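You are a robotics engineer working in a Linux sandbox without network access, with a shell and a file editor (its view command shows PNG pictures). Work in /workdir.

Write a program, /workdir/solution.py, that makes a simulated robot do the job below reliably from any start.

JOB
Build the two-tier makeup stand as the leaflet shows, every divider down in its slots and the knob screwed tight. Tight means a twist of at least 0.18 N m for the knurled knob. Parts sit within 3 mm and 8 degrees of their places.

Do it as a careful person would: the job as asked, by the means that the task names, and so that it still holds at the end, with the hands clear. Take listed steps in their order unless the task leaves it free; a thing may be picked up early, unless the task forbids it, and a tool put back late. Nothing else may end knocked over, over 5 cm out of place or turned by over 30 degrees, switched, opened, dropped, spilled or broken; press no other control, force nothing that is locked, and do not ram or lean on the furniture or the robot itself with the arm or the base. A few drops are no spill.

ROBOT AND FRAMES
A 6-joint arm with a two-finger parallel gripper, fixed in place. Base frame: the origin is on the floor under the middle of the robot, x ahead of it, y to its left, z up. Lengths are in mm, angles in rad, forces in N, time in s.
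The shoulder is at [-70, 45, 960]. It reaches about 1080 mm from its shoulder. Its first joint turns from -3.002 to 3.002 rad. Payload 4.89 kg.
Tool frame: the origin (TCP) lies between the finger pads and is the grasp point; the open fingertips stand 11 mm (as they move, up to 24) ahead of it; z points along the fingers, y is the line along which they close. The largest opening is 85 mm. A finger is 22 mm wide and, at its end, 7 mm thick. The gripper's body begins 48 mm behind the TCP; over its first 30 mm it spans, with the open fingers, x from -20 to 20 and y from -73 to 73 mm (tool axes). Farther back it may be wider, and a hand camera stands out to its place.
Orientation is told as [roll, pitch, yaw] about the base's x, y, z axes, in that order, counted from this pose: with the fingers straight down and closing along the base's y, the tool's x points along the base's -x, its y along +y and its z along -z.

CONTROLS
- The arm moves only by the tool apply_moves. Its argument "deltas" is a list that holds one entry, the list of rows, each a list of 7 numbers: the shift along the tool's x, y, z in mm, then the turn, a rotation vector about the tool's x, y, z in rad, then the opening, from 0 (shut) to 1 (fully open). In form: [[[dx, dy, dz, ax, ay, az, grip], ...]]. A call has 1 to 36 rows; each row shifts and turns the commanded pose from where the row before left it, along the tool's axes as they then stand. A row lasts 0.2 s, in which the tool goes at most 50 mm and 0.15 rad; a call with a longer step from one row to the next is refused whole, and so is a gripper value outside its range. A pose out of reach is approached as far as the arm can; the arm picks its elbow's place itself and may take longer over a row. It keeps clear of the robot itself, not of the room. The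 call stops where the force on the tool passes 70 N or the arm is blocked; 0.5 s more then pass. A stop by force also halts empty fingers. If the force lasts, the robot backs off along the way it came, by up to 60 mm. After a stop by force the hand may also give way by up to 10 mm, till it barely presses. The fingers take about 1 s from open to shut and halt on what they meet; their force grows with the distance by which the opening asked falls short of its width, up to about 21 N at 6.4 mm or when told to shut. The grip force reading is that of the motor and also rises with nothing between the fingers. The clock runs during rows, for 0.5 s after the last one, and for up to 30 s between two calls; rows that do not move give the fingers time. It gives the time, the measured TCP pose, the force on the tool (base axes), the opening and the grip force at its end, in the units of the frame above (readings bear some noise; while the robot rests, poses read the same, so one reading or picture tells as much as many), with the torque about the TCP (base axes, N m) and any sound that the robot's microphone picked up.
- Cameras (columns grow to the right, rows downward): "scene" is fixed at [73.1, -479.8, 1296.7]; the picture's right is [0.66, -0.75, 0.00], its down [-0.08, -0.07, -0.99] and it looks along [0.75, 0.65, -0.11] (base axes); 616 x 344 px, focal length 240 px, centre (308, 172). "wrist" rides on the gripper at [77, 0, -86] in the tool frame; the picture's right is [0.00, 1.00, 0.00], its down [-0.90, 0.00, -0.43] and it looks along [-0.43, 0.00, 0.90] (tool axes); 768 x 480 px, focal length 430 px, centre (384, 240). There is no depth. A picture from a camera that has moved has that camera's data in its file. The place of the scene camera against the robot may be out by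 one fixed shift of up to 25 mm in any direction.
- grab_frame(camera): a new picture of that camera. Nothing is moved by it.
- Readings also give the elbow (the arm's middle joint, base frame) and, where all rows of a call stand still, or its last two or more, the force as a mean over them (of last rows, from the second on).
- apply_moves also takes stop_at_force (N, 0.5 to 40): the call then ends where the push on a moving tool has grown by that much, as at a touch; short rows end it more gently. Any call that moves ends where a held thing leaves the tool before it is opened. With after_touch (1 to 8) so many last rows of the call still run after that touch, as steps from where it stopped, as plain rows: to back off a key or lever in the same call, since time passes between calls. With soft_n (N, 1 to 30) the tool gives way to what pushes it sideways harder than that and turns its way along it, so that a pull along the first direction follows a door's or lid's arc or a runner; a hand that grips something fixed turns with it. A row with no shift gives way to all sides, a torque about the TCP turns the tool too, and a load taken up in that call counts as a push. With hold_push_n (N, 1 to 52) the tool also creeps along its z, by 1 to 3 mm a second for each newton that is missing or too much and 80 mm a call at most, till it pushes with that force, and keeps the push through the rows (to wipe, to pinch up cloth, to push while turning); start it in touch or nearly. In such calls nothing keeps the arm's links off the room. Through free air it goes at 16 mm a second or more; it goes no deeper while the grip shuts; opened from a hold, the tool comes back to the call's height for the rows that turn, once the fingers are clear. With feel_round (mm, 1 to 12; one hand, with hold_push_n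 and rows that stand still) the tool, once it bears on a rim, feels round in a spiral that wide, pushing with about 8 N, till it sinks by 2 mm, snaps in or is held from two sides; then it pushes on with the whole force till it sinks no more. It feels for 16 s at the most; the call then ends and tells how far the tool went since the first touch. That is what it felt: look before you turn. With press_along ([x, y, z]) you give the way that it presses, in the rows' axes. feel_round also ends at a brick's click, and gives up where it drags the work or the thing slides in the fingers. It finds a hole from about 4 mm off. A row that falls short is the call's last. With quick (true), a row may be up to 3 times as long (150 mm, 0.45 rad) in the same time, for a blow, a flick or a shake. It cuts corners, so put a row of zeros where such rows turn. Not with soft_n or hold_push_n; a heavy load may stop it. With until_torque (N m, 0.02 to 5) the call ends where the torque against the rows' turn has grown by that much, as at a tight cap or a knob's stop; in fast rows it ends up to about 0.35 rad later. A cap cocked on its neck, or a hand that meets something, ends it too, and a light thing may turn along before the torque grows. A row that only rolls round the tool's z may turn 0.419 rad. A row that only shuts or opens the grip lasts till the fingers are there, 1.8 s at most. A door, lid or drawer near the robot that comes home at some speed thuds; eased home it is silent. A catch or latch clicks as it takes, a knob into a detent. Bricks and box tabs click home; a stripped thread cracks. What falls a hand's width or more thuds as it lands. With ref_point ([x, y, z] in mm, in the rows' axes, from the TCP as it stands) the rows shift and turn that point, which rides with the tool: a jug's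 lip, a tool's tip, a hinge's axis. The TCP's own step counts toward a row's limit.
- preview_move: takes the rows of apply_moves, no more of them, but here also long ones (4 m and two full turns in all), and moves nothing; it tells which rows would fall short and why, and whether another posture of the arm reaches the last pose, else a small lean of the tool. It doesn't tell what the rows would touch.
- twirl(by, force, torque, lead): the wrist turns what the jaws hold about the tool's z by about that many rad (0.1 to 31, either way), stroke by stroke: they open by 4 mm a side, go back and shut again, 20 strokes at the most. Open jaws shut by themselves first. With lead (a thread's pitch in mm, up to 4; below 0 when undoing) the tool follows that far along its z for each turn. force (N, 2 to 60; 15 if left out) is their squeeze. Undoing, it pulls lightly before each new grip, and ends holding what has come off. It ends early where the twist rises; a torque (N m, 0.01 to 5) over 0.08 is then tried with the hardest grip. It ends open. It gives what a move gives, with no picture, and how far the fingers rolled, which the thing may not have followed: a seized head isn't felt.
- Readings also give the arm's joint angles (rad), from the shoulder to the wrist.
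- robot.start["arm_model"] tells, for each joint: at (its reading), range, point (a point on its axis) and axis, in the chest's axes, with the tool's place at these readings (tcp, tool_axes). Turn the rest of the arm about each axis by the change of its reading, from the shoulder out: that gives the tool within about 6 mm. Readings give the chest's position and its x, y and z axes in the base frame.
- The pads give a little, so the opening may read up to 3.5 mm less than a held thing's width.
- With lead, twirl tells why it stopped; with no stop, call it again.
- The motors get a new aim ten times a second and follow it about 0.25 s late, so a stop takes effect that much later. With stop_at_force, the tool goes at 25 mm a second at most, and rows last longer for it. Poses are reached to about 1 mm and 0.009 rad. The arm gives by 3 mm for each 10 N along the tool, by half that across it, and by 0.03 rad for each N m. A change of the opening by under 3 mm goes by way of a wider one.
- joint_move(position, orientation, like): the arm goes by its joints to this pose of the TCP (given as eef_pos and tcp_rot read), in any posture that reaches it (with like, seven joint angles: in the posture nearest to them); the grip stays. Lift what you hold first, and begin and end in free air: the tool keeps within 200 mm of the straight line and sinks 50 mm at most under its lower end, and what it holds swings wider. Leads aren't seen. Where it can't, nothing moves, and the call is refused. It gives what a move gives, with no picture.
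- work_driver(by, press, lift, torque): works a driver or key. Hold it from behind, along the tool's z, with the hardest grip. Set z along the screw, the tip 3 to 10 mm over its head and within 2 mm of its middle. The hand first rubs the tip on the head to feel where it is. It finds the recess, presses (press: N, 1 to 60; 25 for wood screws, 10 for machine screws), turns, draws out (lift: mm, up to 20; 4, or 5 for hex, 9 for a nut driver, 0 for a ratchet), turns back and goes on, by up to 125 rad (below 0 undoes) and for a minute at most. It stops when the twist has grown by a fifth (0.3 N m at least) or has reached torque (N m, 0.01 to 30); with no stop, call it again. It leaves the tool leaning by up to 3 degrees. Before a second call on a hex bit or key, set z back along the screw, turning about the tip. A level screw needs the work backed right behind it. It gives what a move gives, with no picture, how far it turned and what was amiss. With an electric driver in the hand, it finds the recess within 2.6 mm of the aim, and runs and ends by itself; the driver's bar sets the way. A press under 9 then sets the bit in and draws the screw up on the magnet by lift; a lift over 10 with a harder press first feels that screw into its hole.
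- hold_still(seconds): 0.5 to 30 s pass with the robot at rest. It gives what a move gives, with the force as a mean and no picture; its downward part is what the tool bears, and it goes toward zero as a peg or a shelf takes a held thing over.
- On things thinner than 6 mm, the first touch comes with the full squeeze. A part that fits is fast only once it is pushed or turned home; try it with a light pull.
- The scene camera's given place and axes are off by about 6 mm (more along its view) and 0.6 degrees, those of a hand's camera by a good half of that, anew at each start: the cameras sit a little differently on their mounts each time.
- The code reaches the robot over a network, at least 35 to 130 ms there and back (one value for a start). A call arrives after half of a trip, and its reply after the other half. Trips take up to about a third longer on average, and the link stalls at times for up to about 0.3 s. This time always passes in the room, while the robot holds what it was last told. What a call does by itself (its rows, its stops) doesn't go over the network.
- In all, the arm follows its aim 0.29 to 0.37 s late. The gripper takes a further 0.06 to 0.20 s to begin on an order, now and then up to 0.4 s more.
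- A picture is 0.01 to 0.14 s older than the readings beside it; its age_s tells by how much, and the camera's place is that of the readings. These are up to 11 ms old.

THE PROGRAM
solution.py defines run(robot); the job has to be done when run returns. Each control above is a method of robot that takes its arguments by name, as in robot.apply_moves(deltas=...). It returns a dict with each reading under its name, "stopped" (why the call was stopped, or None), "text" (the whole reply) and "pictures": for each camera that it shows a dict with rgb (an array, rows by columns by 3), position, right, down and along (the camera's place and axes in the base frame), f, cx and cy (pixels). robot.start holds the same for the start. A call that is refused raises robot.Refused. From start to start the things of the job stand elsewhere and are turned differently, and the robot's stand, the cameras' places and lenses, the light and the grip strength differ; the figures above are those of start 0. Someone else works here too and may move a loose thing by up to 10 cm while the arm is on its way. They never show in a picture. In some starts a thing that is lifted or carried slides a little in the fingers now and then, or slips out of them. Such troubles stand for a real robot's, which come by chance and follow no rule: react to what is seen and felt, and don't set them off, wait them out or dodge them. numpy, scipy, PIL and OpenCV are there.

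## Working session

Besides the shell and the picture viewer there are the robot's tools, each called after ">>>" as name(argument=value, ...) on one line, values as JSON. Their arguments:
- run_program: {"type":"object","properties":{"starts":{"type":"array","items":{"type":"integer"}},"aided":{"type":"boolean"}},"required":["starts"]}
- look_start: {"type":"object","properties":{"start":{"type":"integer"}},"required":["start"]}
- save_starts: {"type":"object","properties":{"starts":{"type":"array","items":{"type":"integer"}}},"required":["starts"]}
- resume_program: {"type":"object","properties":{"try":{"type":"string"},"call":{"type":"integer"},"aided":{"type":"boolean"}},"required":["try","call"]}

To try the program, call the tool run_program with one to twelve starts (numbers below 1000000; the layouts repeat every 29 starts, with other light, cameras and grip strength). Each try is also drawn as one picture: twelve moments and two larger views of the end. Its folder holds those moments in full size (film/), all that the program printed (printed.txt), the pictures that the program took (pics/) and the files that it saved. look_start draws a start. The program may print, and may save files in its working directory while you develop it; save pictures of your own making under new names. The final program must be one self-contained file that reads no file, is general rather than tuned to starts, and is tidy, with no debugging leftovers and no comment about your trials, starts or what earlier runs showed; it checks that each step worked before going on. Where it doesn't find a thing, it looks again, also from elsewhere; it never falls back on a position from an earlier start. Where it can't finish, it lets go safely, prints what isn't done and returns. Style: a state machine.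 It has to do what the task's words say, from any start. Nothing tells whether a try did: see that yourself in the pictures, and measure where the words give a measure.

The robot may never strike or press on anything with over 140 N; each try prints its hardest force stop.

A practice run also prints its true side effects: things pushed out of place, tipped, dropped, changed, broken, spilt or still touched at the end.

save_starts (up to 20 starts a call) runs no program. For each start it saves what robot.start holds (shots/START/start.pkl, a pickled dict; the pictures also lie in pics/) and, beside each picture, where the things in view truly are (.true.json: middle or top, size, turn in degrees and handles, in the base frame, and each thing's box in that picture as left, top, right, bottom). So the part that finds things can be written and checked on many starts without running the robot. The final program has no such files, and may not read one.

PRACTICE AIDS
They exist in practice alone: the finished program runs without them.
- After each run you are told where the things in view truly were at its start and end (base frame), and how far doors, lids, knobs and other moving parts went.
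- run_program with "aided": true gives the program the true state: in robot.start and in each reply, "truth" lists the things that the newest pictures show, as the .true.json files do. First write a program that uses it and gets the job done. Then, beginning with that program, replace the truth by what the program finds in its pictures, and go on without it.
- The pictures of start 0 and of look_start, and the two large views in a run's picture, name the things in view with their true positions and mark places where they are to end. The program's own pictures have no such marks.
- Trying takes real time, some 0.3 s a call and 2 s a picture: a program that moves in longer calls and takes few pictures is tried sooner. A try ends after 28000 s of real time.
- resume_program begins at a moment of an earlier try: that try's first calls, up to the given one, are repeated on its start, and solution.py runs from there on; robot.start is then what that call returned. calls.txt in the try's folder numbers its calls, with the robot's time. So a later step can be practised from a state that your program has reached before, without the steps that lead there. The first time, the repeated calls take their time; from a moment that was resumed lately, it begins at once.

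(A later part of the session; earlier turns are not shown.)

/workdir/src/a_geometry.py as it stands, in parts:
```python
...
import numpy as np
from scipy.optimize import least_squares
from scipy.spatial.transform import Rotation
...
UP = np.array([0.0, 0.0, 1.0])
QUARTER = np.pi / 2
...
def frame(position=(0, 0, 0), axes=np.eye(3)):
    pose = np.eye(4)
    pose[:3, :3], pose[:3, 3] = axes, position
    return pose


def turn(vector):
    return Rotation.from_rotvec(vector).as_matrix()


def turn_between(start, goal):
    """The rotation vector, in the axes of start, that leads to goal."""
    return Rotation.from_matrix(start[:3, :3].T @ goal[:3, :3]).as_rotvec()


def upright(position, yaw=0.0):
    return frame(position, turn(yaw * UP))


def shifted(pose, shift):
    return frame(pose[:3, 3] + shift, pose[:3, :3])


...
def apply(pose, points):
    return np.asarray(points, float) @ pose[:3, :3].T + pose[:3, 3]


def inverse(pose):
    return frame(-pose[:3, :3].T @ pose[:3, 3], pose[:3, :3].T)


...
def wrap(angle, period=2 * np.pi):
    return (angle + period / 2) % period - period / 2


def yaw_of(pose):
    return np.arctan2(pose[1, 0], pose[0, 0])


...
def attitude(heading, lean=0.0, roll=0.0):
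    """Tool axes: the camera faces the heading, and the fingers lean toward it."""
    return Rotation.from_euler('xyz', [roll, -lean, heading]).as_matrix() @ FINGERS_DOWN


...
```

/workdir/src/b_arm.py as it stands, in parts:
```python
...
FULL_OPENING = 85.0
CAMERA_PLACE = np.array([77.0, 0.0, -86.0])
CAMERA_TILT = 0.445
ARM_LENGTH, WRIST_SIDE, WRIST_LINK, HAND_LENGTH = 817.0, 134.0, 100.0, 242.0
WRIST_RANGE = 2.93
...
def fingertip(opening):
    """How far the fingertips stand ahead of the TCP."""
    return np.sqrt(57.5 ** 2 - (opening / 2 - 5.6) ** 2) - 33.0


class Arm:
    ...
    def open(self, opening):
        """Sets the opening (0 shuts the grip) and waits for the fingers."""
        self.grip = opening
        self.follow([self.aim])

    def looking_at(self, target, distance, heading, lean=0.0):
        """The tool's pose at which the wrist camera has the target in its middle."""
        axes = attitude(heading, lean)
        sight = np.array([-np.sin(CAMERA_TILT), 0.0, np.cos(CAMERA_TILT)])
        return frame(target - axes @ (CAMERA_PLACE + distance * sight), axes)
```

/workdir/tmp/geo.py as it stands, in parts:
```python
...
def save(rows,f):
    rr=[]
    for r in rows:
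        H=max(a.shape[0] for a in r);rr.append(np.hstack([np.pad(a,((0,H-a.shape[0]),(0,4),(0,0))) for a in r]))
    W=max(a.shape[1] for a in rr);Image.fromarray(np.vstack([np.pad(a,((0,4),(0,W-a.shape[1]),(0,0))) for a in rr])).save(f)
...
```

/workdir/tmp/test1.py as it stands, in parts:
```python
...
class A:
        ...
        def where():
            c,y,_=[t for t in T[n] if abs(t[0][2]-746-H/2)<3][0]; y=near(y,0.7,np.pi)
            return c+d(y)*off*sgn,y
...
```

View /workdir/tmp/b.png

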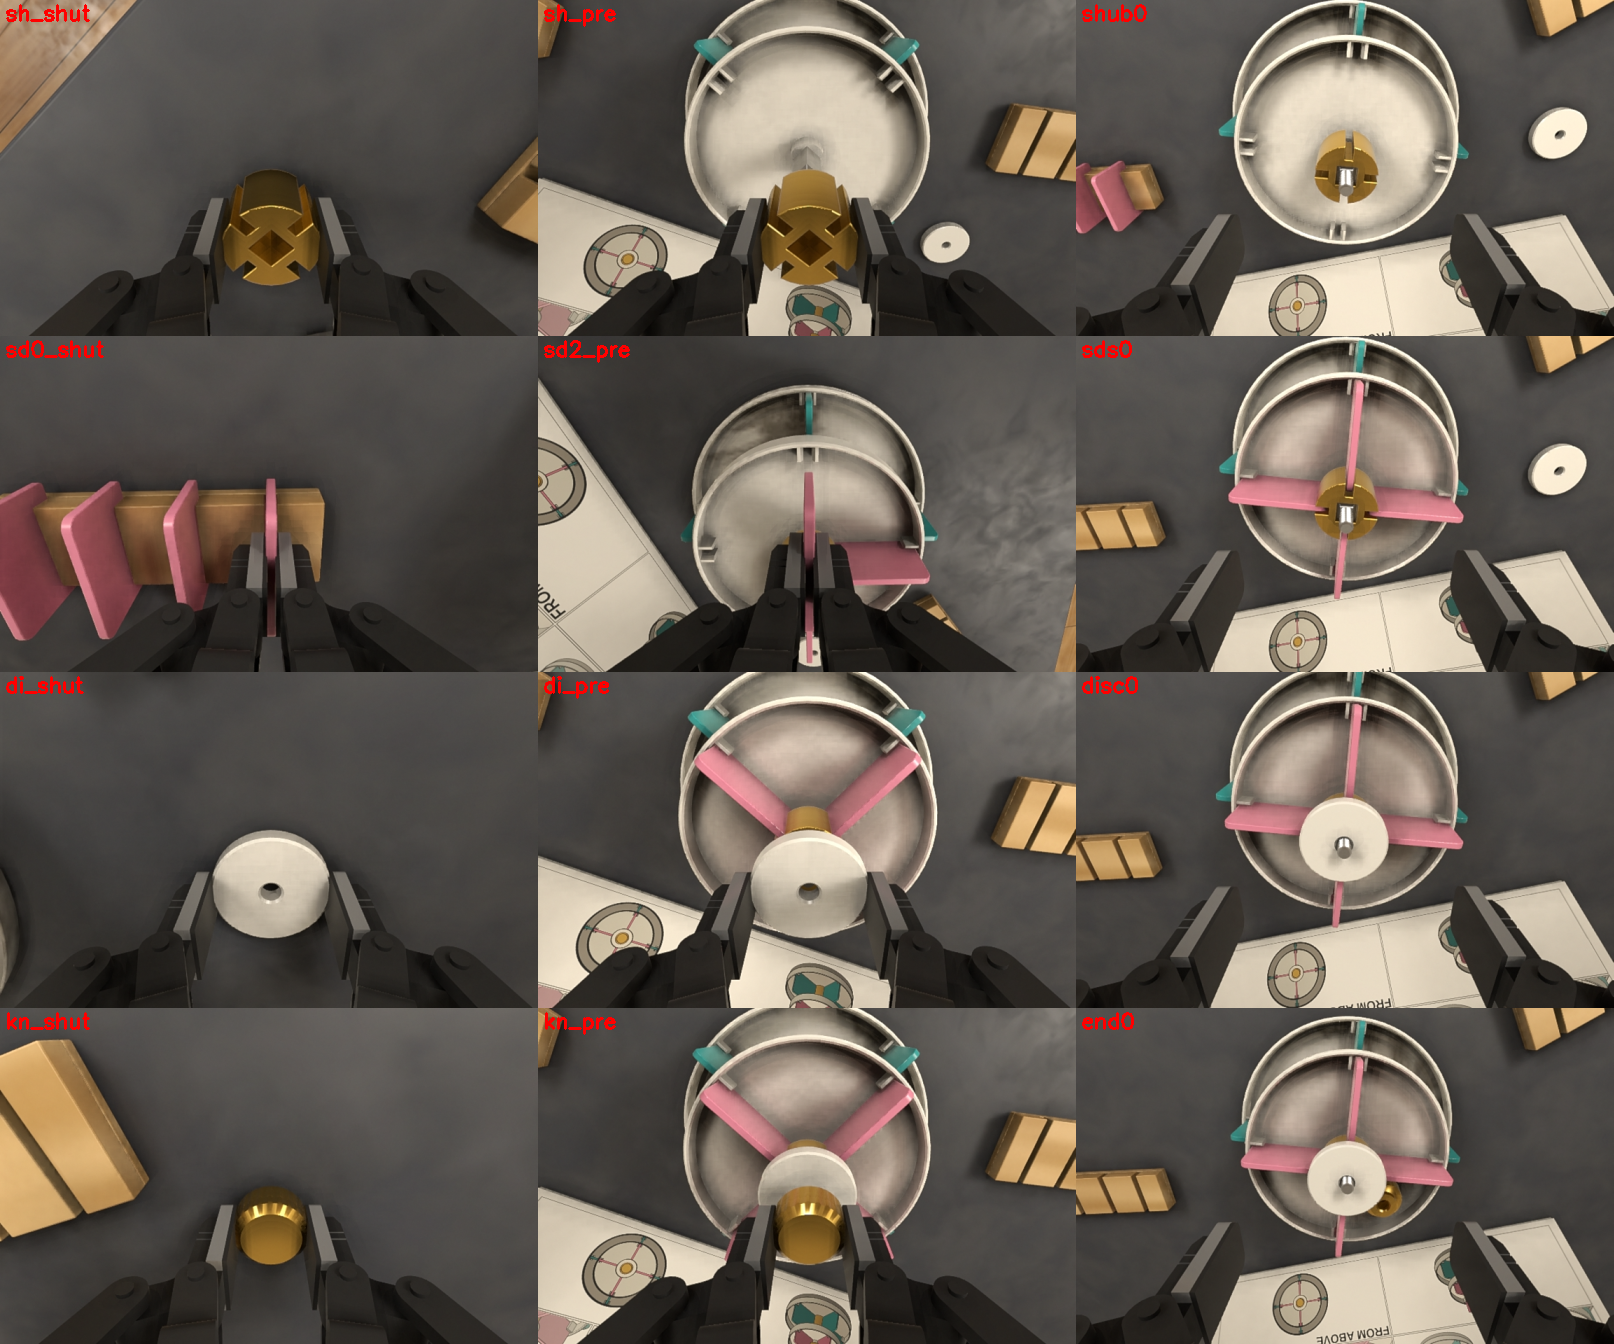

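```bash
cd /workdir && cat > src/c_parts.py <<'EOF'


# --------------------------------------------------------------------- parts
# A part's own frame has its origin in the middle of its underside.

TABLE = 740.0
RACK_FLOOR, RACK_PITCH = 746.0, 36.0
POST_TOP, STUD_TOP = 865.0, 882.0


def circle(radius, z, first=0.0, last=2 * np.pi, count=49):
    angles = np.linspace(first, last, count)
    return np.c_[radius * np.cos(angles), radius * np.sin(angles), np.full(count, z)]


def cylinder(radius, bottom, top):
    return np.r_[circle(radius, bottom)[1:], circle(radius, top)[1:]]


def box(xs, ys, zs):
    return np.array(list(itertools.product(xs, ys, zs)), float)


def plate(length, height, thickness=4.0, corner=3.0):
    """A standing plate with rounded corners."""
    x, z = circle(corner, 0, 0.01, 2 * np.pi - 0.01, 24)[:, :2].T
    x, z = x + np.sign(x) * (length / 2 - corner), z + np.sign(z) * (height / 2 - corner)
    return np.array([[a, y, b + height / 2] for a, b in zip(x, z) for y in (-thickness / 2, thickness / 2)])


def edge(line, spacing):
    """Cuts a line into short pieces. Seen from above, an edge has its brighter side on the left."""
    line = np.asarray(line, float)
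    along = np.r_[0, np.cumsum(np.linalg.norm(np.diff(line, axis=0), axis=1))]
    stops = np.linspace(0, along[-1], max(int(along[-1] / spacing), 1) + 1)
    points = np.array([np.interp(stops, along, line[:, i]) for i in range(3)]).T
    return np.stack([points[:-1], points[1:]], 1)


def fourfold(*edges):
    return np.concatenate([apply(upright((0, 0, 0), k * QUARTER), e) for k in range(4) for e in edges])


def rib_edges(first, last, z):
    return fourfold(*[edge([(a, y, z), (b, y, z)], 1.0) for a, b, y in (
        (first, last, 2.6), (last, first, 6.1), (last, first, -2.6), (first, last, -6.1))])


def hub_edges(z):
    return fourfold(edge(circle(19, z, 0.2, QUARTER - 0.2), 1.5),
                    edge([(6.3, 5, z), (6.3, -5, z)], 1.5),
                    edge([(12, 2.35, z), (18, 2.35, z)], 1.5),
                    edge([(18, -2.35, z), (12, -2.35, z)], 1.5))


class Kind:
    """What all parts of one sort have in common."""

    def __init__(self, name, colour, body, seat, period=None, rim=None, marks=None):
        self.name, self.colour = name, colour
        self.body = body            # corners of its convex hull
        self.seat = seat            # the height of its underside in the finished stand
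        self.period = period        # the turn after which it looks the same (None: round)
        self.rim = rim              # edges on its top that stand for its outline
        self.marks = marks          # edges on its top that show how it is turned
        self.radius = body[:, 0].max()
        self.height = body[:, 2].max()


BASE = Kind('base', 'white', cylinder(97, 4, 32), 740, QUARTER,
            edge(circle(97, 32, count=181), 3.4), rib_edges(86, 92, 29))
TIER = Kind('upper tier', 'white', cylinder(75, 0, 18), 818, QUARTER,
            edge(circle(75, 18, count=181), 2.7), rib_edges(64, 70, 15))
TALL_HUB = Kind('tall hub', 'brass', cylinder(19, 0, 62), 756, QUARTER, marks=hub_edges(62))
SHORT_HUB = Kind('short hub', 'brass', cylinder(19, 0, 30), 834, QUARTER, marks=hub_edges(30))
TALL_DIVIDER = Kind('tall divider', 'teal', plate(82, 60), 756, np.pi)
SHORT_DIVIDER = Kind('short divider', 'pink', plate(60, 40), 822, np.pi)
DISC = Kind('top disc', 'white', cylinder(25, 0, 9), 864, marks=edge(circle(25, 9), 2.5))
KNOB = Kind('knob', 'brass', np.r_[cylinder(15, 8, 22), cylinder(12, 8, 25), cylinder(9, 0, 8)], 873)
POST = np.r_[box((-6, 6), (-6, 6), (16, 121)), box((-3, 3), (-3, 3), (121, 142))]

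DIVIDERS = (TALL_DIVIDER, SHORT_DIVIDER)
LEAFLET = [TALL_HUB, *[TALL_DIVIDER] * 4, TIER, SHORT_HUB, *[SHORT_DIVIDER] * 4, DISC, KNOB]
EOF
cat > tmp/vis.py <<'EOF'
import pickle,sys,glob,os,time
import numpy as np,cv2
from PIL import Image
np.set_printoptions(precision=2,suppress=True,linewidth=200)
def source(*names):
    return ''.join(open(f).read() for n in names for f in sorted(glob.glob(f'/workdir/src/{n}_*.py')))
def load(run,n):
    r=pickle.load(open(f'/workdir/runs/{run}/{n}.pkl','rb')); return r
def montage(ims,cols,out,sc=1):
    ims=[cv2.resize(a,None,fx=sc,fy=sc,interpolation=cv2.INTER_AREA if sc<1 else cv2.INTER_CUBIC) for a in ims]
    while len(ims)%cols: ims.append(ims[0]*0)
    Image.fromarray(np.vstack([np.hstack(ims[i:i+cols]) for i in range(0,len(ims),cols)])).save('/workdir/tmp/'+out)
EOF
cat > tmp/t1.py <<'EOF'
from vis import *
exec(source('a','b','c'))
# colour statistics
for run in sorted(glob.glob('/workdir/runs/015_*')):
    run=os.path.basename(run); r=load(run,'sur1'); a=r['pictures']['wrist']['rgb'].astype(float)
    mx,mn=a.max(2),a.min(2); m=(mn>0.7*mx)&(mx>40)&(mx<140); m[300:]=0
    p=r['pictures']['wrist']; s=r['state']; ro,pi,ya=s['tcp_rot']; tool=frame(s['eef_pos'],attitude(ya,-pi,ro))
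    cam=frame(p['position'],np.array([p['right'],p['down'],p['along']]).T)
    L=inverse(tool)@cam
    print(run,np.median(a[m],0),np.percentile(mx[m],[2,98]),np.median(a[(mn>150)&(mn>0.7*mx)],0),L[:3,3],L[:3,2],p['f'])
ims=[]
for g in range(7):
    r=load('005_start2','g%d'%g); ims.append(r['pictures']['wrist']['rgb'][240:].copy())
    print(r.keys())
montage(ims,2,'a.png')
EOF
cd tmp && python3 t1.py
```

```text
015_start60 [71. 72. 72.] [ 49. 131.] [197. 195. 184.] [ 76.66  -0.25 -86.65] [-0.43  0.    0.9 ] 430.1
015_start63 [70. 68. 68.] [ 49. 122.] [192. 180. 167.] [ 77.4    0.41 -86.38] [-0.43 -0.    0.9 ] 430.1
015_start67 [90. 90. 89.] [ 69. 113.] [229. 221. 202.] [ 77.33  -0.09 -86.43] [-0.43 -0.    0.9 ] 430.1
015_start70 [89. 86. 79.] [ 56. 116.] [237. 228. 202.] [ 76.66   0.27 -86.88] [-0.43 -0.    0.9 ] 430.1
015_start72 [89. 85. 80.] [ 66. 115.] [236. 222. 196.] [ 76.82   0.04 -86.86] [-0.43  0.    0.9 ] 430.1
015_start78 [73. 70. 70.] [ 54. 137.] [206. 195. 179.] [ 77.32  -0.45 -86.66] [-0.43  0.    0.9 ] 430.1
015_start79 [85. 86. 85.] [ 55. 121.] [230. 229. 213.] [ 77.07  -0.34 -86.85] [-0.43  0.    0.9 ] 430.1
015_start80 [87. 87. 84.] [ 61. 118.] [239. 231. 213.] [ 76.56   0.5  -87.18] [-0.43 -0.    0.9 ] 430.1
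015_start81 [100. 103. 104.] [ 70. 118.] [225. 207. 184.] [ 77.13   0.39 -86.56] [-0.43 -0.    0.9 ] 430.1
015_start82 [89. 87. 89.] [ 55. 115.] [232. 219. 209.] [ 77.15   0.09 -86.68] [-0.43  0.    0.9 ] 430.1
015_start83 [84. 79. 75.] [58. 98.] [226. 208. 184.] [ 77.    -0.1  -86.87] [-0.43 -0.    0.9 ] 430.1
015_start85 [ 92.  99. 106.] [ 60. 131.] [239. 246. 243.] [ 77.09   0.49 -86.33] [-0.43  0.    0.9 ] 430.1
dict_keys(['stopped', 'text', 'taken', 'truth', 'pictures', 'state'])
dict_keys(['stopped', 'text', 'taken', 'truth', 'pictures', 'state'])
dict_keys(['stopped', 'text', 'taken', 'truth', 'pictures', 'state'])
dict_keys(['stopped', 'text', 'taken', 'truth', 'pictures', 'state'])
dict_keys(['stopped', 'text', 'taken', 'truth', 'pictures', 'state'])
dict_keys(['stopped', 'text', 'taken', 'truth', 'pictures', 'state'])
dict_keys(['stopped', 'text', 'taken', 'truth', 'pictures', 'state'])
```

```bash
cd /workdir/tmp && cat > t1.py <<'EOF'
from vis import *
exec(source('a','b','c'))
np.set_printoptions(precision=3)
def L(s,p):
    ro,pi,ya=s['tcp_rot']; tool=frame(s['eef_pos'],attitude(ya,-pi,ro))
    cam=frame(p['position'],np.array([p['right'],p['down'],p['along']]).T)
    l=inverse(tool)@cam
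    return l[:3,3],l[:3,2]*1000,l[:3,0]*1000
for f in sorted(glob.glob('/workdir/shots/*/start.pkl'))[:6]:
    s=pickle.load(open(f,'rb')); print(f,*L(s,s['pictures']['wrist']))
for n in 'th_open th_shut th_pre td0_hov td0_shut td1_pre ut_shut ut_pre sh_shut sh_pre sd0_shut sd2_pre di_shut di_pre kn_shut kn_pre cal0 cal1 cal2'.split():
    r=load('011_start13',n); print(n,*L(r['state'],r['pictures']['wrist']))
print(r['text'],r['taken'])
EOF
python3 t1.py
```

```text
/workdir/shots/0/start.pkl [ 76.8  -0.4 -86.5] [-431.     0.   902.4] [   0.5 1000.     0.2]
/workdir/shots/1/start.pkl [ 77.2  -0.3 -87. ] [-430.3    0.6  902.8] [   0.5 1000.    -0.4]
/workdir/shots/10/start.pkl [ 76.7   0.6 -87.1] [-430.4    0.3  902.7] [  -0.2 1000.    -0.3]
/workdir/shots/11/start.pkl [ 76.8   0.3 -86.5] [-429.1    0.2  903.2] [   0.8 1000.     0.2]
/workdir/shots/12/start.pkl [ 76.2   0.  -86.5] [-429.4    0.   903.1] [   0.5 1000.     0.2]
/workdir/shots/13/start.pkl [ 76.9  -0.5 -86.8] [-429.8    1.2  902.9] [   0.3 1000.    -1.1]
th_open [ 76.632  -0.498 -86.746] [-430.19     2.415  902.738] [   0.407 1000.024   -2.399]
th_shut [ 76.628  -0.398 -86.746] [-430.276    2.012  902.739] [   0.506 1000.028   -1.999]
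th_pre [ 77.133  -0.121 -86.946] [-430.826    0.446  902.44 ] [  -0.029 1000.064   -0.5  ]
td0_hov [ 76.891   0.175 -86.986] [-431.533    0.699  902.069] [  0.754 999.944  -0.304]
td0_shut [ 77.394  -0.21  -86.688] [-431.22     0.379  902.267] [   1.011 1000.067    0.095]
td1_pre [ 76.963  -0.575 -86.756] [-430.887    1.26   902.471] [   0.514 1000.036   -1.001]
ut_shut [ 76.824  -0.562 -86.793] [-430.938    1.941  902.383] [   0.217 1000.025   -1.999]
ut_pre [ 76.968   0.013 -86.577] [-431.241    1.645  902.23 ] [   0.303 1000.035   -1.7  ]
sh_shut [ 76.694  -0.233 -86.724] [-429.463    0.272  903.073] [  -0.448 1000.058   -0.6  ]
sh_pre [ 77.151  -0.149 -87.101] [-430.622    0.051  902.507] [  0.047 999.99   -0.   ]
sd0_shut [ 76.904  -0.286 -87.003] [-430.547    1.798  902.62 ] [  0.531 999.94   -1.7  ]
sd2_pre [ 77.141   0.138 -86.987] [-430.934   -0.104  902.466] [ -0.337 999.96    0.002]
di_shut [ 77.14   -0.232 -87.07 ] [-430.918    2.753  902.324] [  1.216 999.937  -2.297]
di_pre [ 76.916  -0.337 -86.958] [-430.637    1.235  902.494] [   0.599 1000.      -1.101]
kn_shut [ 77.008  -0.212 -86.724] [-431.035    1.464  902.374] [   0.019 1000.041   -1.6  ]
kn_pre [ 77.272   0.048 -86.457] [-431.672    0.376  902.09 ] [   0.346 1000.047   -0.3  ]
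cal0 [ 76.535  -0.262 -86.853] [-429.892    1.767  902.962] [  1.589 999.991  -1.103]
cal1 [ 77.517   0.271 -86.555] [-431.476   -0.543  902.173] [  0.187 999.973   0.699]
cal2 [ 76.094  -0.262 -87.205] [-427.758    0.352  903.918] [   0.166 1000.081   -0.301]
taken 
```

View /workdir/tmp/a.png

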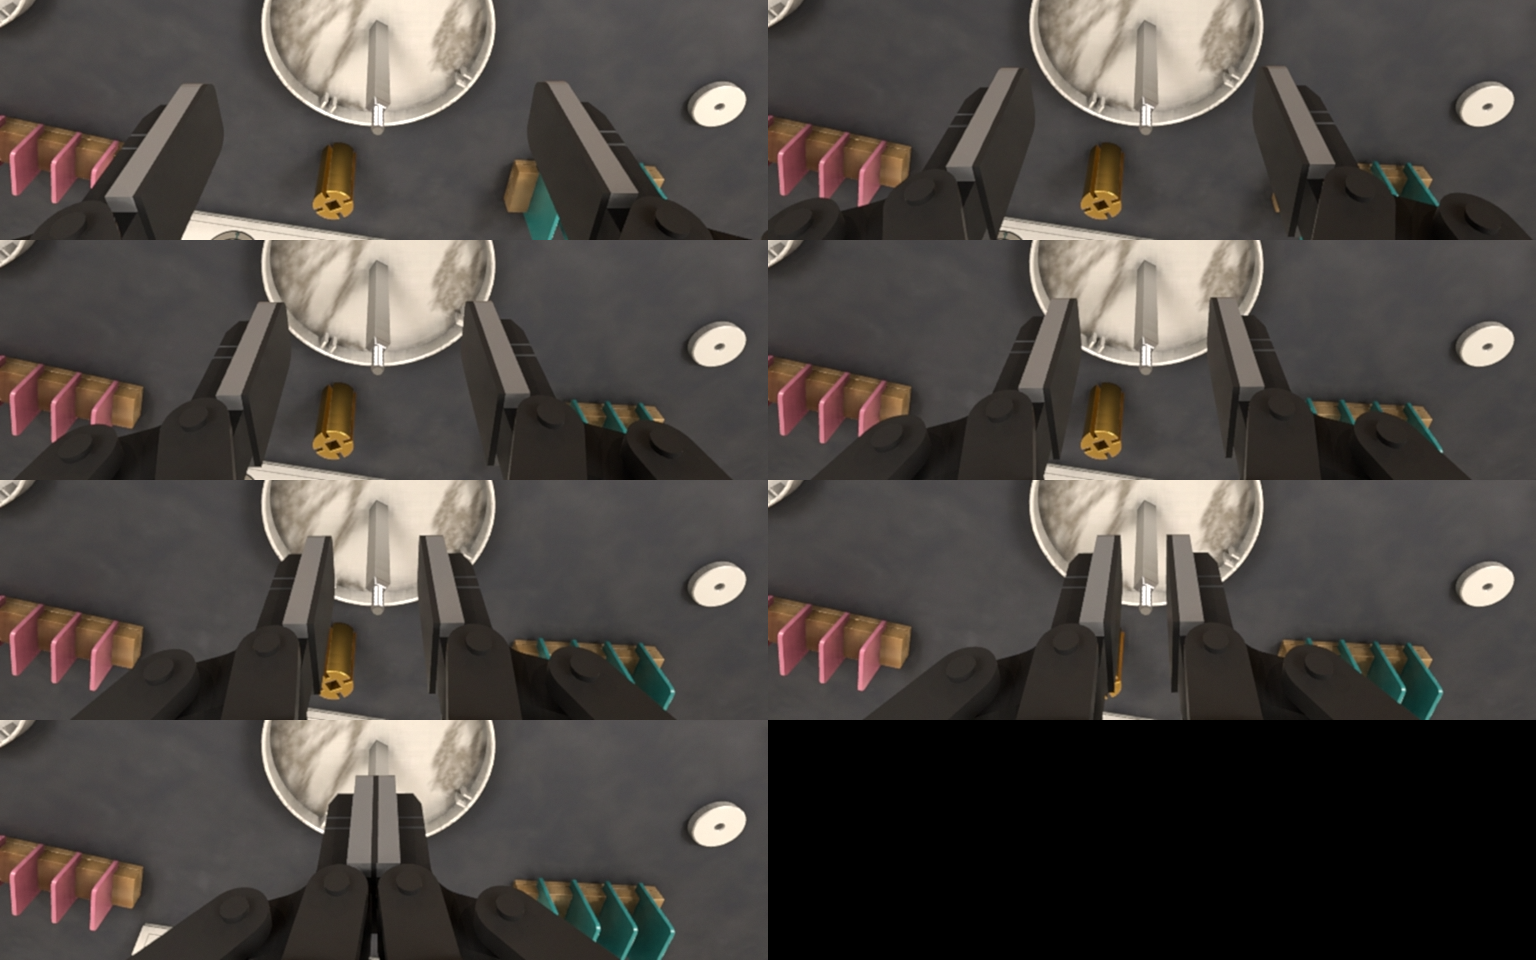

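```bash
cd /workdir && python3 - <<'EOF'
s=open('src/b_arm.py').read()
s=s.replace("""CAMERA_PLACE = np.array([77.0, 0.0, -86.0])
CAMERA_TILT = 0.445
""","""CAMERA = frame([77.0, 0.0, -86.7], turn([0, -0.445, 0]) @ turn(QUARTER * UP))
""")
s=s.replace("""        axes = attitude(heading, lean)
        sight = np.array([-np.sin(CAMERA_TILT), 0.0, np.cos(CAMERA_TILT)])
        return frame(target - axes @ (CAMERA_PLACE + distance * sight), axes)
""","""        axes = attitude(heading, lean)
        return frame(target - axes @ apply(CAMERA, distance * UP), axes)
""")
open('src/b_arm.py','w').write(s)
EOF
cat > src/d_vision.py <<'EOF'


# -------------------------------------------------------------------- vision

def finger_blocks(opening):
    """Convex blocks that make up both fingers, in the tool's frame."""
    y, z = opening / 2, fingertip(opening)
    pad = box((-11, 11), (y, y + 7.5), (z - 38, z))
    backing = np.r_[box((-8, 8), (y + 7, y + 10), (z - 8,)), box((-8, 8), (y + 7, y + 16), (z - 22, z - 40))]
    joint = box((-19.5, 19.5), (y + 0.5, y + 14), (z - 50, z - 37))
    inner_link = np.r_[joint, box((-19.5, 19.5), (6, 19), (-84,))]
    outer_link = np.r_[box((-14, 14), (y + 8, y + 20), (z - 38, z - 50)),
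                       box((-14, 14), (y + 24, y + 32), (z - 50, z - 66)),
                       box((-14, 14), (38, 68), (-90,))]
    return [block * [1, side, 1] for side in (1, -1) for block in (pad, backing, inner_link, outer_link)]


def sample(image, pixels):
    pixels = np.asarray(pixels, np.float32)
    return cv2.remap(image, pixels[..., 0], pixels[..., 1], cv2.INTER_CUBIC, borderMode=cv2.BORDER_REPLICATE)


class View:
    """One picture of the wrist camera, with the true place of the camera."""

    def __init__(self, picture, mount, opening):
        axes = np.array([picture['right'], picture['down'], picture['along']]).T
        self.given = frame(picture['position'], Rotation.from_matrix(axes).as_matrix())
        self.tool = self.given @ inverse(CAMERA)
        self.camera = self.given @ mount
        self.focal = picture['f']
        self.middle = np.array([picture['cx'], picture['cy']]) - 0.5
        self.size = picture['rgb'].shape[:2]
        self.fingers = self.cover([apply(self.tool, block) for block in finger_blocks(opening)], 3)
        self.sort_colours(np.asarray(picture['rgb'], np.float32))

    def sort_colours(self, rgb):
        """Makes, for each colour of the parts, a tint that is high on them and a mask of them."""
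        smooth = cv2.GaussianBlur(rgb, (0, 0), 0.8)
        most, least = smooth.max(2), smooth.min(2)
        grey = (least > 0.72 * most) & (most > 35) & (most < 140) & ~self.fingers
        table = np.median(smooth[grey], 0) if grey.mean() > 0.03 else np.full(3, 80.0)
        balance = np.float32(table.mean() / table)
        red, green, blue = cv2.split(rgb * balance)
        self.tints = {'white': np.minimum(np.minimum(red, green), blue), 'brass': red - blue,
                      'teal': green - red, 'pink': red - green}
        red, green, blue = cv2.split(smooth * balance)
        most, least = np.maximum(np.maximum(red, green), blue), np.minimum(np.minimum(red, green), blue)
        self.masks = {
            'white': (least > 0.7 * most) & (least > 1.5 * table.mean()),
            'brass': (red > green) & (green > 0.5 * red) & (blue < 0.4 * red) & (red - blue > 10),
            'teal': (red < 0.72 * green) & (blue > 0.75 * green) & (green - red > 12),
            'pink': (green < 0.8 * red) & (blue > 0.95 * green) & (red - green > 18)}

    def project(self, points, camera=None):
        camera = self.camera if camera is None else camera
        seen = (np.asarray(points) - camera[:3, 3]) @ camera[:3, :3]
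        return self.middle + self.focal * seen[..., :2] / np.maximum(seen[..., 2:], 5.0)

    def on_level(self, pixel, z):
        """The point at this height that a pixel shows."""
        ray = self.camera[:3, :3] @ np.r_[(pixel - self.middle) / self.focal, 1.0]
        return self.camera[:3, 3] + ray * (z - self.camera[2, 3]) / min(ray[2], -0.05)

    def cover(self, solids, margin=0, corner=(0, 0), size=None):
        """The pixels that convex solids cover, in the picture or in a window of it."""
        canvas = np.zeros(size or self.size, np.uint8)
        for solid in solids:
            pixels = np.clip(self.project(solid) - corner, -4000, 4000)
            cv2.fillConvexPoly(canvas, cv2.convexHull(np.int32(pixels * 16)), 1, shift=4)
        return cv2.dilate(canvas, np.ones((2 * margin + 1,) * 2, np.uint8)) > 0

    def shows(self, pixels, hidden):
        column, row = np.rint(pixels).astype(int).T
        inside = (column > 3) & (column < self.size[1] - 4) & (row > 3) & (row < self.size[0] - 4)
        return inside & ~hidden[row * inside, column * inside]

    def outline(self, kind, pose):
        """The edges by which a part stands out in this view, in the part's frame."""
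        if kind.rim is not None:
            eye = apply(inverse(pose), self.camera[:3, 3])
            return kind.rim[kind.rim[:, 0, :2] @ eye[:2] < 1.05 * kind.radius ** 2]
        hull = cv2.convexHull(np.float32(self.project(apply(pose, kind.body))), True, returnPoints=False)[:, 0]
        return edge(kind.body[np.r_[hull, hull[0]]], 1.0)

    def find_edges(self, colour, pieces, reach, hidden):
        """Looks for each piece of edge within reach pixels to either side of it.

        Gives the pixels found, the normals there, and which pieces were in view and were found.
        """
        ends = self.project(pieces)
        middle, along = ends.mean(1), ends[:, 1] - ends[:, 0]
        normal = along[:, ::-1] * [-1, 1] / np.maximum(np.linalg.norm(along, axis=1, keepdims=True), 1e-6)
        steps = np.arange(-reach - 2, reach + 2.01, 0.25)
        profile = sample(self.tints[colour], middle[:, None] + normal[:, None] * steps[:, None])
        fall = -4 * gaussian_filter1d(profile, 3, axis=1, order=1, mode='nearest')
        peaks = (fall[:, 8:-8] >= fall[:, 7:-9]) & (fall[:, 8:-8] > fall[:, 9:-7])
        merit = peaks * fall[:, 8:-8] * (1 - 0.5 * (steps[8:-8] / reach) ** 2)
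        best = merit.argmax(1) + 8
        before, peak, after = (fall[np.arange(len(best)), best + k] for k in (-1, 0, 1))
        offset = steps[best] + 0.125 * (before - after) / np.minimum(before - 2 * peak + after, -1e-6)
        pixels = middle + normal * np.clip(offset, -reach, reach)[:, None]
        visible = self.shows(middle, hidden)
        return pixels, normal, visible, visible & (merit.max(1) > 2.5) & self.shows(pixels, hidden)

    def contrast(self, colour, pieces, hidden, width=1.5):
        """How much brighter, on average, the bright side of these edges is."""
        ends = self.project(pieces)
        middle, along = ends.mean(1), ends[:, 1] - ends[:, 0]
        normal = along[:, ::-1] * [-1, 1] / np.maximum(np.linalg.norm(along, axis=1, keepdims=True), 1e-6)
        inner, outer = sample(self.tints[colour], [middle - width * normal, middle + width * normal])
        return np.mean(np.clip(inner - outer, -40, 40) * self.shows(middle, hidden))

    def turned_right(self, kind, pose, hidden):
        """The pose, turned about its axis so that the part's marks lie on those in the picture."""
        turns = [pose @ upright((0, 0, 0), angle) for angle in np.arange(0, kind.period, 0.012)]
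        return max(turns, key=lambda turned_pose: self.contrast(kind.colour, apply(turned_pose, kind.marks), hidden))

    def fit(self, kind, pose, doubt, hidden, reaches=(6, 3, 2), marks=True):
        """Moves a part's model onto its edges. Gives the pose and the share of the outline that fits.

        doubt says how far the pose may be out: three shifts and three turns, in the part's axes.
        """
        doubt = np.asarray(doubt, float)
        free, change, share = np.flatnonzero(doubt), np.zeros(6), 0.0

        def moved(values):
            change[free] = values * doubt[free]
            return pose @ frame(change[:3], turn(change[3:]))

        values = np.zeros(len(free))
        for reach in reaches:
            outline = self.outline(kind, moved(values))
            pieces = np.r_[outline, kind.marks] if marks and kind.marks is not None and reach < 5 else outline
            pixels, normal, visible, found = self.find_edges(kind.colour, apply(moved(values), pieces), reach, hidden)
            if found.sum() < 12:
                return pose, 0.0

            def misses(trial):
                return ((self.project(apply(moved(trial), pieces.mean(1))) - pixels) * normal).sum(1)

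            values = robust_solve(lambda trial: misses(trial)[found], values, max(reach / 5, 0.4))
            fitting = (found & (np.abs(misses(values)) < 1.2))[:len(outline)]
            share = fitting.sum() / max(visible[:len(outline)].sum(), 0.4 * len(outline))
        return moved(values), share


def robust_solve(misses, values, scale):
    """Least squares that pay little heed to misses beyond scale, and hold the values near 0 +- 1."""
    for _ in range(8):
        miss = misses(values)
        slopes = np.array([misses(values + 1e-4 * unit) - miss for unit in np.eye(len(values))]).T / 1e-4
        weighted = slopes.T / (1 + (miss / scale) ** 2) / (3 * scale) ** 2
        values = values - np.linalg.solve(weighted @ slopes + np.eye(len(values)), weighted @ miss + values)
    return values
EOF
sed -i 's/from scipy.optimize import least_squares/from scipy.ndimage import gaussian_filter1d/' src/a_geometry.py
cat > tmp/t1.py <<'EOF'
from vis import *
exec(source('a','b','c','d'))
print(CAMERA)
def show(v,rgb):
    o=(rgb*0.45).astype(np.uint8)
    for c,col in dict(white=(255,255,255),brass=(255,200,0),teal=(0,255,220),pink=(255,80,200)).items(): o[v.masks[c]]=col
    cs,_=cv2.findContours(v.fingers.astype(np.uint8),cv2.RETR_LIST,cv2.CHAIN_APPROX_NONE); cv2.drawContours(o,cs,-1,(255,0,0),1)
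    return o
ims=[]
for run,n in [('015_start60','sur2'),('015_start63','sur1'),('015_start81','sur2'),('015_start85','sur1'),('015_start83','tall_divider'),('015_start70','knurled_knob'),('011_start13','sd0_shut'),('011_start13','kn_pre'),('011_start10','th_pre'),('011_start10','td1_pre'),('011_start13','di_pre'),('011_start26','td0_hov')]:
    r=load(run,n); p=r['pictures']['wrist']; t=time.time(); v=View(p,np.eye(4),r['state']['opening']); print(time.time()-t); ims.append(show(v,p['rgb']))
montage(ims,3,'a.png',0.7)
EOF
cd tmp && python3 t1.py | tail -8
```

```text
0.04711556434631348
0.04664468765258789
0.04725337028503418
0.0459895133972168
0.06125783920288086
0.06685805320739746
0.05865025520324707
0.06412100791931152
```

View /workdir/tmp/a.png

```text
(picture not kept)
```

```bash
cd /workdir && python3 - <<'EOF'
s=open('src/d_vision.py').read()
s=s.replace("(blue > 0.75 * green)","(blue > 0.6 * green)").replace("least > 1.5 * table.mean()","least > 1.6 * table.mean()")
s=s.replace('''def robust_solve(''','''    def evidence(self, colours, closing, hidden):
        """How much each pixel speaks for lying on a part, and for lying beside it."""
        mask = np.uint8(np.any([self.masks[colour] for colour in colours], 0) & ~hidden)
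        mask = cv2.morphologyEx(mask, cv2.MORPH_CLOSE, np.ones((closing, closing), np.uint8)) > 0
        return [np.where(hidden, UNSEEN, layer).astype(np.float32) for layer in (mask, ~mask & ~self.masks['white'])]

    def match(self, solids, pose, reach, evidence):
        """Slides the silhouette of solids over the picture. Gives the best score and its pose."""
        placed = [apply(pose, solid) for solid in solids]
        pixels = self.project(np.concatenate(placed))
        corner = np.floor(pixels.min(0)).astype(int) - 7
        width, height = np.ceil(pixels.max(0)).astype(int) + 8 - corner
        if max(width, height) > 900:
            return 0.0, pose
        inside = self.cover(placed, 0, corner, (height, width))
        beside = self.cover(placed, 4, corner, (height, width)) & ~self.cover(placed, 1, corner, (height, width))
        score = -1.0
        for layer, shape in zip(evidence, (inside, beside)):
            window = cv2.warpAffine(layer, np.c_[np.eye(2), reach - corner], (width + 2 * reach, height + 2 * reach),
                                    flags=cv2.INTER_NEAREST, borderValue=UNSEEN)
            score = score + cv2.matchTemplate(window, np.float32(shape / shape.sum()), cv2.TM_CCORR)
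        _, best, _, place = cv2.minMaxLoc(score)
        middle = np.concatenate(placed).mean(0)
        return best, shifted(pose, self.on_level(self.project(middle) + place - reach, middle[2]) - middle)

    def sightings(self, colours, solids, z, yaws, hidden):
        """Matches a shape that stands at height z to each patch of its colours: (score, pose) for each."""
        corners = np.concatenate(solids)
        level = z + corners[:, 2].mean()
        scale = self.focal / max(self.camera[2, 3] - level, 50.0)
        span = scale * np.ptp(corners, axis=0).max()
        evidence = self.evidence(colours, 2 * int(span / 20 * (len(yaws) == 1)) + 1, hidden)
        patches = cv2.dilate(np.uint8(evidence[0] > UNSEEN), np.ones((int(span / 4) + 1,) * 2, np.uint8))
        _, _, sizes, middles = cv2.connectedComponentsWithStats(patches)
        found = []
        for (_, _, width, height, _), middle in zip(sizes[1:], middles[1:]):
            if max(width, height) < 0.6 * span:
                continue
            place = self.on_level(middle, level) * [1, 1, 0] + z * UP
            reach = int(min(max(width, height) / 3, 200))
            score, pose = max((self.match(solids, upright(place, yaw), reach, evidence) for yaw in yaws), key=first)
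            for spread in (0.1, 0.04, 0.01):
                turns = np.linspace(-spread, spread, 5) if len(yaws) > 1 else [0.0]
                score, pose = max((self.match(solids, pose @ upright((0, 0, 0), angle), 12, evidence)
                                   for angle in turns), key=first)
            found.append((score, pose))
        return sorted(found, key=first, reverse=True)


def first(items):
    return items[0]


def calibrate(views, rims):
    """Finds how the camera sits on its mount from views of the base, whose rim is at rims in them.

    Gives the mount, the base's pose and the least share of the rim that fits in any view.
    """
    doubt = np.array([5, 5, 5, 0.01, 0.01, 0.01, 20, 20, 0.1])
    start = upright(np.r_[np.mean([rim[:2, 3] for rim in rims], 0), TABLE])

    def unpack(values):
        change = values * doubt
        return frame(change[:3], turn(change[3:6])), shifted(start, change[6:])

    def misses(values):
        mount, base = unpack(values)
        return [((view.project(apply(base, points), view.given @ mount) - pixels) * normal).sum(1)
                for view, (points, pixels, normal, _) in zip(views, seen)]

    values = np.zeros(9)
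    for reach, scale in ((2, 5.0), (5, 1.0), (2, 0.3)):
        seen = []
        for view, rim in zip(views, rims):
            pieces = view.outline(BASE, rim)
            pixels, normal, visible, found = view.find_edges('white', apply(rim, pieces), reach, view.fingers)
            seen.append((pieces.mean(1)[found], pixels[found], normal[found], max(visible.sum(), 30)))
        values = robust_solve(lambda trial: np.concatenate(misses(trial)), values, scale)
        mount, base = unpack(values)
        rims = [base] * len(views)
        for view in views:
            view.camera = view.given @ mount
    return mount, base, min((np.abs(miss) < 0.8).sum() / item[3] for miss, item in zip(misses(values), seen))


def robust_solve(''')
s=s.replace("""        return moved(values), share


    def evidence""","""        return moved(values), share

    def evidence""")
s=s.replace("""def finger_blocks(opening):""","""UNSEEN = 0.45


def finger_blocks(opening):""")
open('src/d_vision.py','w').write(s)
EOF
cat > tmp/t2.py <<'EOF'
from vis import *
exec(source('a','b','c','d'))
out={}
for run in sorted(glob.glob('/workdir/runs/015_*'))+sorted(glob.glob('/workdir/runs/011_*')):
    run=os.path.basename(run); t=time.time()
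    rs=[load(run,'cal%d'%i) for i in range(5)]
    views=[View(r['pictures']['wrist'],np.eye(4),85) for r in rs]; rims=[]; info=[]
    for v in views:
        sc,pose=v.sightings(['white'],[BASE.body,POST],TABLE,[0.0],v.fingers)[0]
        pose,sh=v.fit(BASE,pose,[8,8,8,.02,.02,0],v.fingers,(12,6,3),marks=False); rims.append(pose); info+=[sc,sh]
    mount,base,share=calibrate(views,rims)
    tr=[t for t in rs[-1]['truth'] if t['name']=='stand base'][0]
    print(run,np.array(info),'mount',mount[:3,3],turn_between(np.eye(4),mount)*1e3,'base',base[:3,3]-np.r_[tr['centre'][:2],740],'share %.2f'%share,'%.1fs'%(time.time()-t))
    res=[]
    for v in views:
        p=v.turned_right(BASE,base,v.fingers); p2,sh=v.fit(BASE,p,[3,3,0,0,0,.03],v.fingers)
        res.append([*(p2[:2,3]-base[:2,3]),np.degrees(wrap(yaw_of(p)-np.radians(tr['yaw']),QUARTER)),np.degrees(wrap(yaw_of(p2)-np.radians(tr['yaw']),QUARTER))])
    print('    ',*np.array(res).T)
    out[run]=mount
pickle.dump(out,open('mounts.pkl','wb'))
EOF
cd tmp && python3 t2.py
```

```text
015_start60 [0.99 0.98 1.   1.   0.98 0.98 0.58 0.94 0.92 1.  ] mount [0.77 1.76 3.21] [-1.63  4.01  3.46] base [-0.29 -0.03 -0.11] share 0.90 0.8s
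     [-0.06  0.11 -0.1  -0.11  0.1 ] [-0.04 -0.07 -0.09 -0.06  0.28] [ 0.13  0.13 -0.56  0.13  0.13] [-0.12 -0.18 -0.3  -0.   -0.22]
015_start63 [0.89 0.99 0.97 1.   0.95 0.99 0.56 0.96 0.95 1.  ] mount [ 0.56 -1.8  -2.98] [ 5.96 -3.4  -0.04] base [-0.07 -0.64 -0.02] share 0.96 1.1s
     [-0.02 -0.16  0.02  0.04  0.02] [-0.26  0.07  0.12  0.03  0.02] [0. 0. 0. 0. 0.] [-0.14 -0.17 -0.15 -0.12 -0.16]
015_start67 [0.98 0.98 0.95 0.97 0.97 1.   0.66 0.95 0.58 1.  ] mount [ 0.31  4.04 -2.25] [ 5.66 -0.28 -0.72] base [-0.13 -0.27  0.01] share 0.87 0.7s
     [-0.02  0.07 -0.02  0.05 -0.1 ] [ 0.06 -0.06 -0.06  0.09 -0.17] [0.38 0.38 0.38 0.38 0.38] [0.47 0.74 0.51 0.47 0.52]
015_start70 [0.98 0.99 0.98 0.99 0.91 1.   0.62 0.95 0.95 1.  ] mount [ 0.23  2.82 -2.7 ] [ 5.62 -1.19  1.31] base [ 0.28  0.7  -0.02] share 0.93 0.8s
     [-0.21 -0.06  0.15  0.15  0.04] [-0.24  0.07  0.17  0.09  0.  ] [ 0.44  0.44 -0.25 -0.25 -0.25] [ 0.01 -0.02 -0.08 -0.37  0.09]
015_start72 [0.92 0.99 0.87 1.   0.97 0.98 0.58 0.94 0.81 1.  ] mount [-3.75  0.36  2.93] [0.78 1.   1.68] base [-0.3   0.75 -0.03] share 0.88 0.6s
     [-0.19  0.28 -0.04  0.11  0.08] [ 0.12 -0.1  -0.15  0.03  0.08] [0.56 0.56 0.56 0.56 0.56] [0.57 0.5  0.35 0.79 0.38]
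015_start78 [0.95 0.99 0.95 0.99 0.93 0.99 0.75 0.97 0.57 0.92] mount [ 3.8   1.74 -5.09] [ 0.95 -5.74 11.44] base [-1.04 -0.44 -0.01] share 0.92 0.8s
     [ 0.03  0.07  0.01 -0.05 -0.19] [-0.05  0.02  0.02  0.12 -0.16] [0.75 0.07 0.07 0.07 0.75] [0.31 0.32 0.38 0.34 0.44]
015_start79 [0.45 0.22 0.42 0.51 0.46 0.43 0.39 0.96 0.49 0.41] mount [ 2.19 -0.19  7.47] [ 8.03 -2.38 10.44] base [-0.18 -0.14 -0.06] share 0.90 0.9s
     [-0.12  0.1   0.03 -0.09  0.  ] [-0.08 -0.01 -0.06 -0.32  0.09] [-1.12 -1.12 -1.12 -1.12 -1.12] [-0.94 -0.99 -0.87 -0.73 -0.87]
015_start80 [0.92 0.97 0.96 0.96 0.92 1.   0.61 0.96 0.94 1.  ] mount [0.54 1.75 2.53] [-2.52 -6.24 -0.46] base [-0.2   0.43  0.01] share 0.94 0.6s
     [ 0.09 -0.01 -0.01 -0.14 -0.06] [ 0.07  0.01  0.03 -0.12 -0.05] [0.07 0.07 0.07 0.07 0.07] [0.2  0.16 0.24 0.17 0.19]
015_start81 [1.   1.   0.84 0.99 0.99 0.99 0.86 0.96 0.93 1.  ] mount [2.58 0.4  0.17] [ 6.21 -9.02  9.82] base [ 0.4  -0.71 -0.1 ] share 0.95 0.8s
     [-0.11  0.11 -0.05  0.02  0.05] [-0.08 -0.04 -0.06 -0.05  0.18] [-0.43  0.25 -0.43 -0.43 -0.43] [-0.05 -0.17 -0.15 -0.1  -0.14]
015_start82 [0.71 1.   0.92 0.99 0.96 0.98 0.9  0.96 0.94 1.  ] mount [-1.27  1.85 -3.88] [ 1.36  3.41 -0.24] base [ 0.27 -0.19 -0.04] share 0.95 0.7s
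     [-0.09  0.18 -0.1   0.27  0.05] [-0.02 -0.08 -0.03  0.14  0.14] [-0.12 -0.12 -0.12 -0.12 -0.12] [-0.19 -0.26 -0.19 -0.33 -0.25]
015_start83 [0.99 0.99 0.85 0.96 0.98 0.98 0.45 0.17 0.69 0.98] mount [2.34 0.57 1.81] [-0.35  2.35  2.76] base [0.58 0.1  0.03] share 0.95 0.7s
     [-0.    0.02 -0.03  0.07 -0.01] [ 0.04 -0.04 -0.01  0.14 -0.07] [-0.12 -0.12 -0.12 -0.12 -0.12] [-0.21 -0.11 -0.09  0.02 -0.17]
015_start85 [1.   0.96 0.9  0.95 0.99 0.99 0.63 0.96 0.86 1.  ] mount [0.2  3.79 3.73] [3.11 3.16 4.5 ] base [-0.93  0.38 -0.11] share 0.87 0.9s
     [-0.25  0.03 -0.05  0.04  0.1 ] [-0.36 -0.02  0.01 -0.02  0.21] [ 0.38  0.38 -0.31  0.38  0.38] [0.12 0.09 0.11 0.14 0.13]
011_start10 [0.96 1.   0.97 1.   0.97 0.99 0.9  1.   0.9  0.95] mount [-0.46 -2.82 -5.98] [ 1.26 -1.19  0.27] base [ 0.03  0.42 -0.02] share 0.95 0.9s
     [-0.05  0.03  0.03 -0.   -0.02] [-0.12  0.02 -0.06  0.02  0.17] [-0.5 -0.5 -0.5 -0.5 -0.5] [-0.48 -0.56 -0.55 -0.58 -0.71]
011_start13 [0.99 1.   0.99 0.99 0.98 1.   0.99 1.   0.67 0.96] mount [-1.08  2.78 -0.93] [ 1.84 -0.46 -0.55] base [0.02 0.36 0.01] share 0.94 0.7s
     [ 0.02  0.18 -0.07  0.04  0.09] [ 0.23 -0.14 -0.08 -0.02  0.05] [-0.31  0.38 -0.31  0.38  0.38] [ 0.03  0.08 -0.03  0.    0.04]
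011_start26 [0.79 0.99 0.83 0.99 0.84 0.98 0.62 1.   0.66 0.96] mount [0.12 1.41 5.09] [-4.59  5.01 -4.65] base [-0.34  0.34  0.01] share 0.93 1.0s
     [-0.03  0.07  0.08  0.   -0.33] [ 0.15  0.03 -0.07 -0.03 -0.35] [0.07 0.07 0.07 0.07 0.07] [0.33 0.33 0.25 0.25 0.33]
```

```bash
cd /workdir/tmp && cat >> vis.py <<'EOF'
def showmask(v,rgb):
    o=(rgb*0.45).astype(np.uint8)
    for c,col in dict(white=(255,255,255),brass=(255,200,0),teal=(0,255,220),pink=(255,80,200)).items(): o[v.masks[c]]=col
    return o
EOF
cat > t1.py <<'EOF'
from vis import *
exec(source('a','b','c','d'))
ims=[]
for run,n in [('015_start79','cal0'),('015_start79','sur2'),('015_start83','cal3'),('015_start67','cal4')]:
    r=load(run,n); p=r['pictures']['wrist']; v=View(p,np.eye(4),r['state']['opening']); ims+=[p['rgb'],showmask(v,p['rgb'])]
montage(ims,4,'a.png',0.55)
EOF
python3 t1.py
```

```text
(no output)
```

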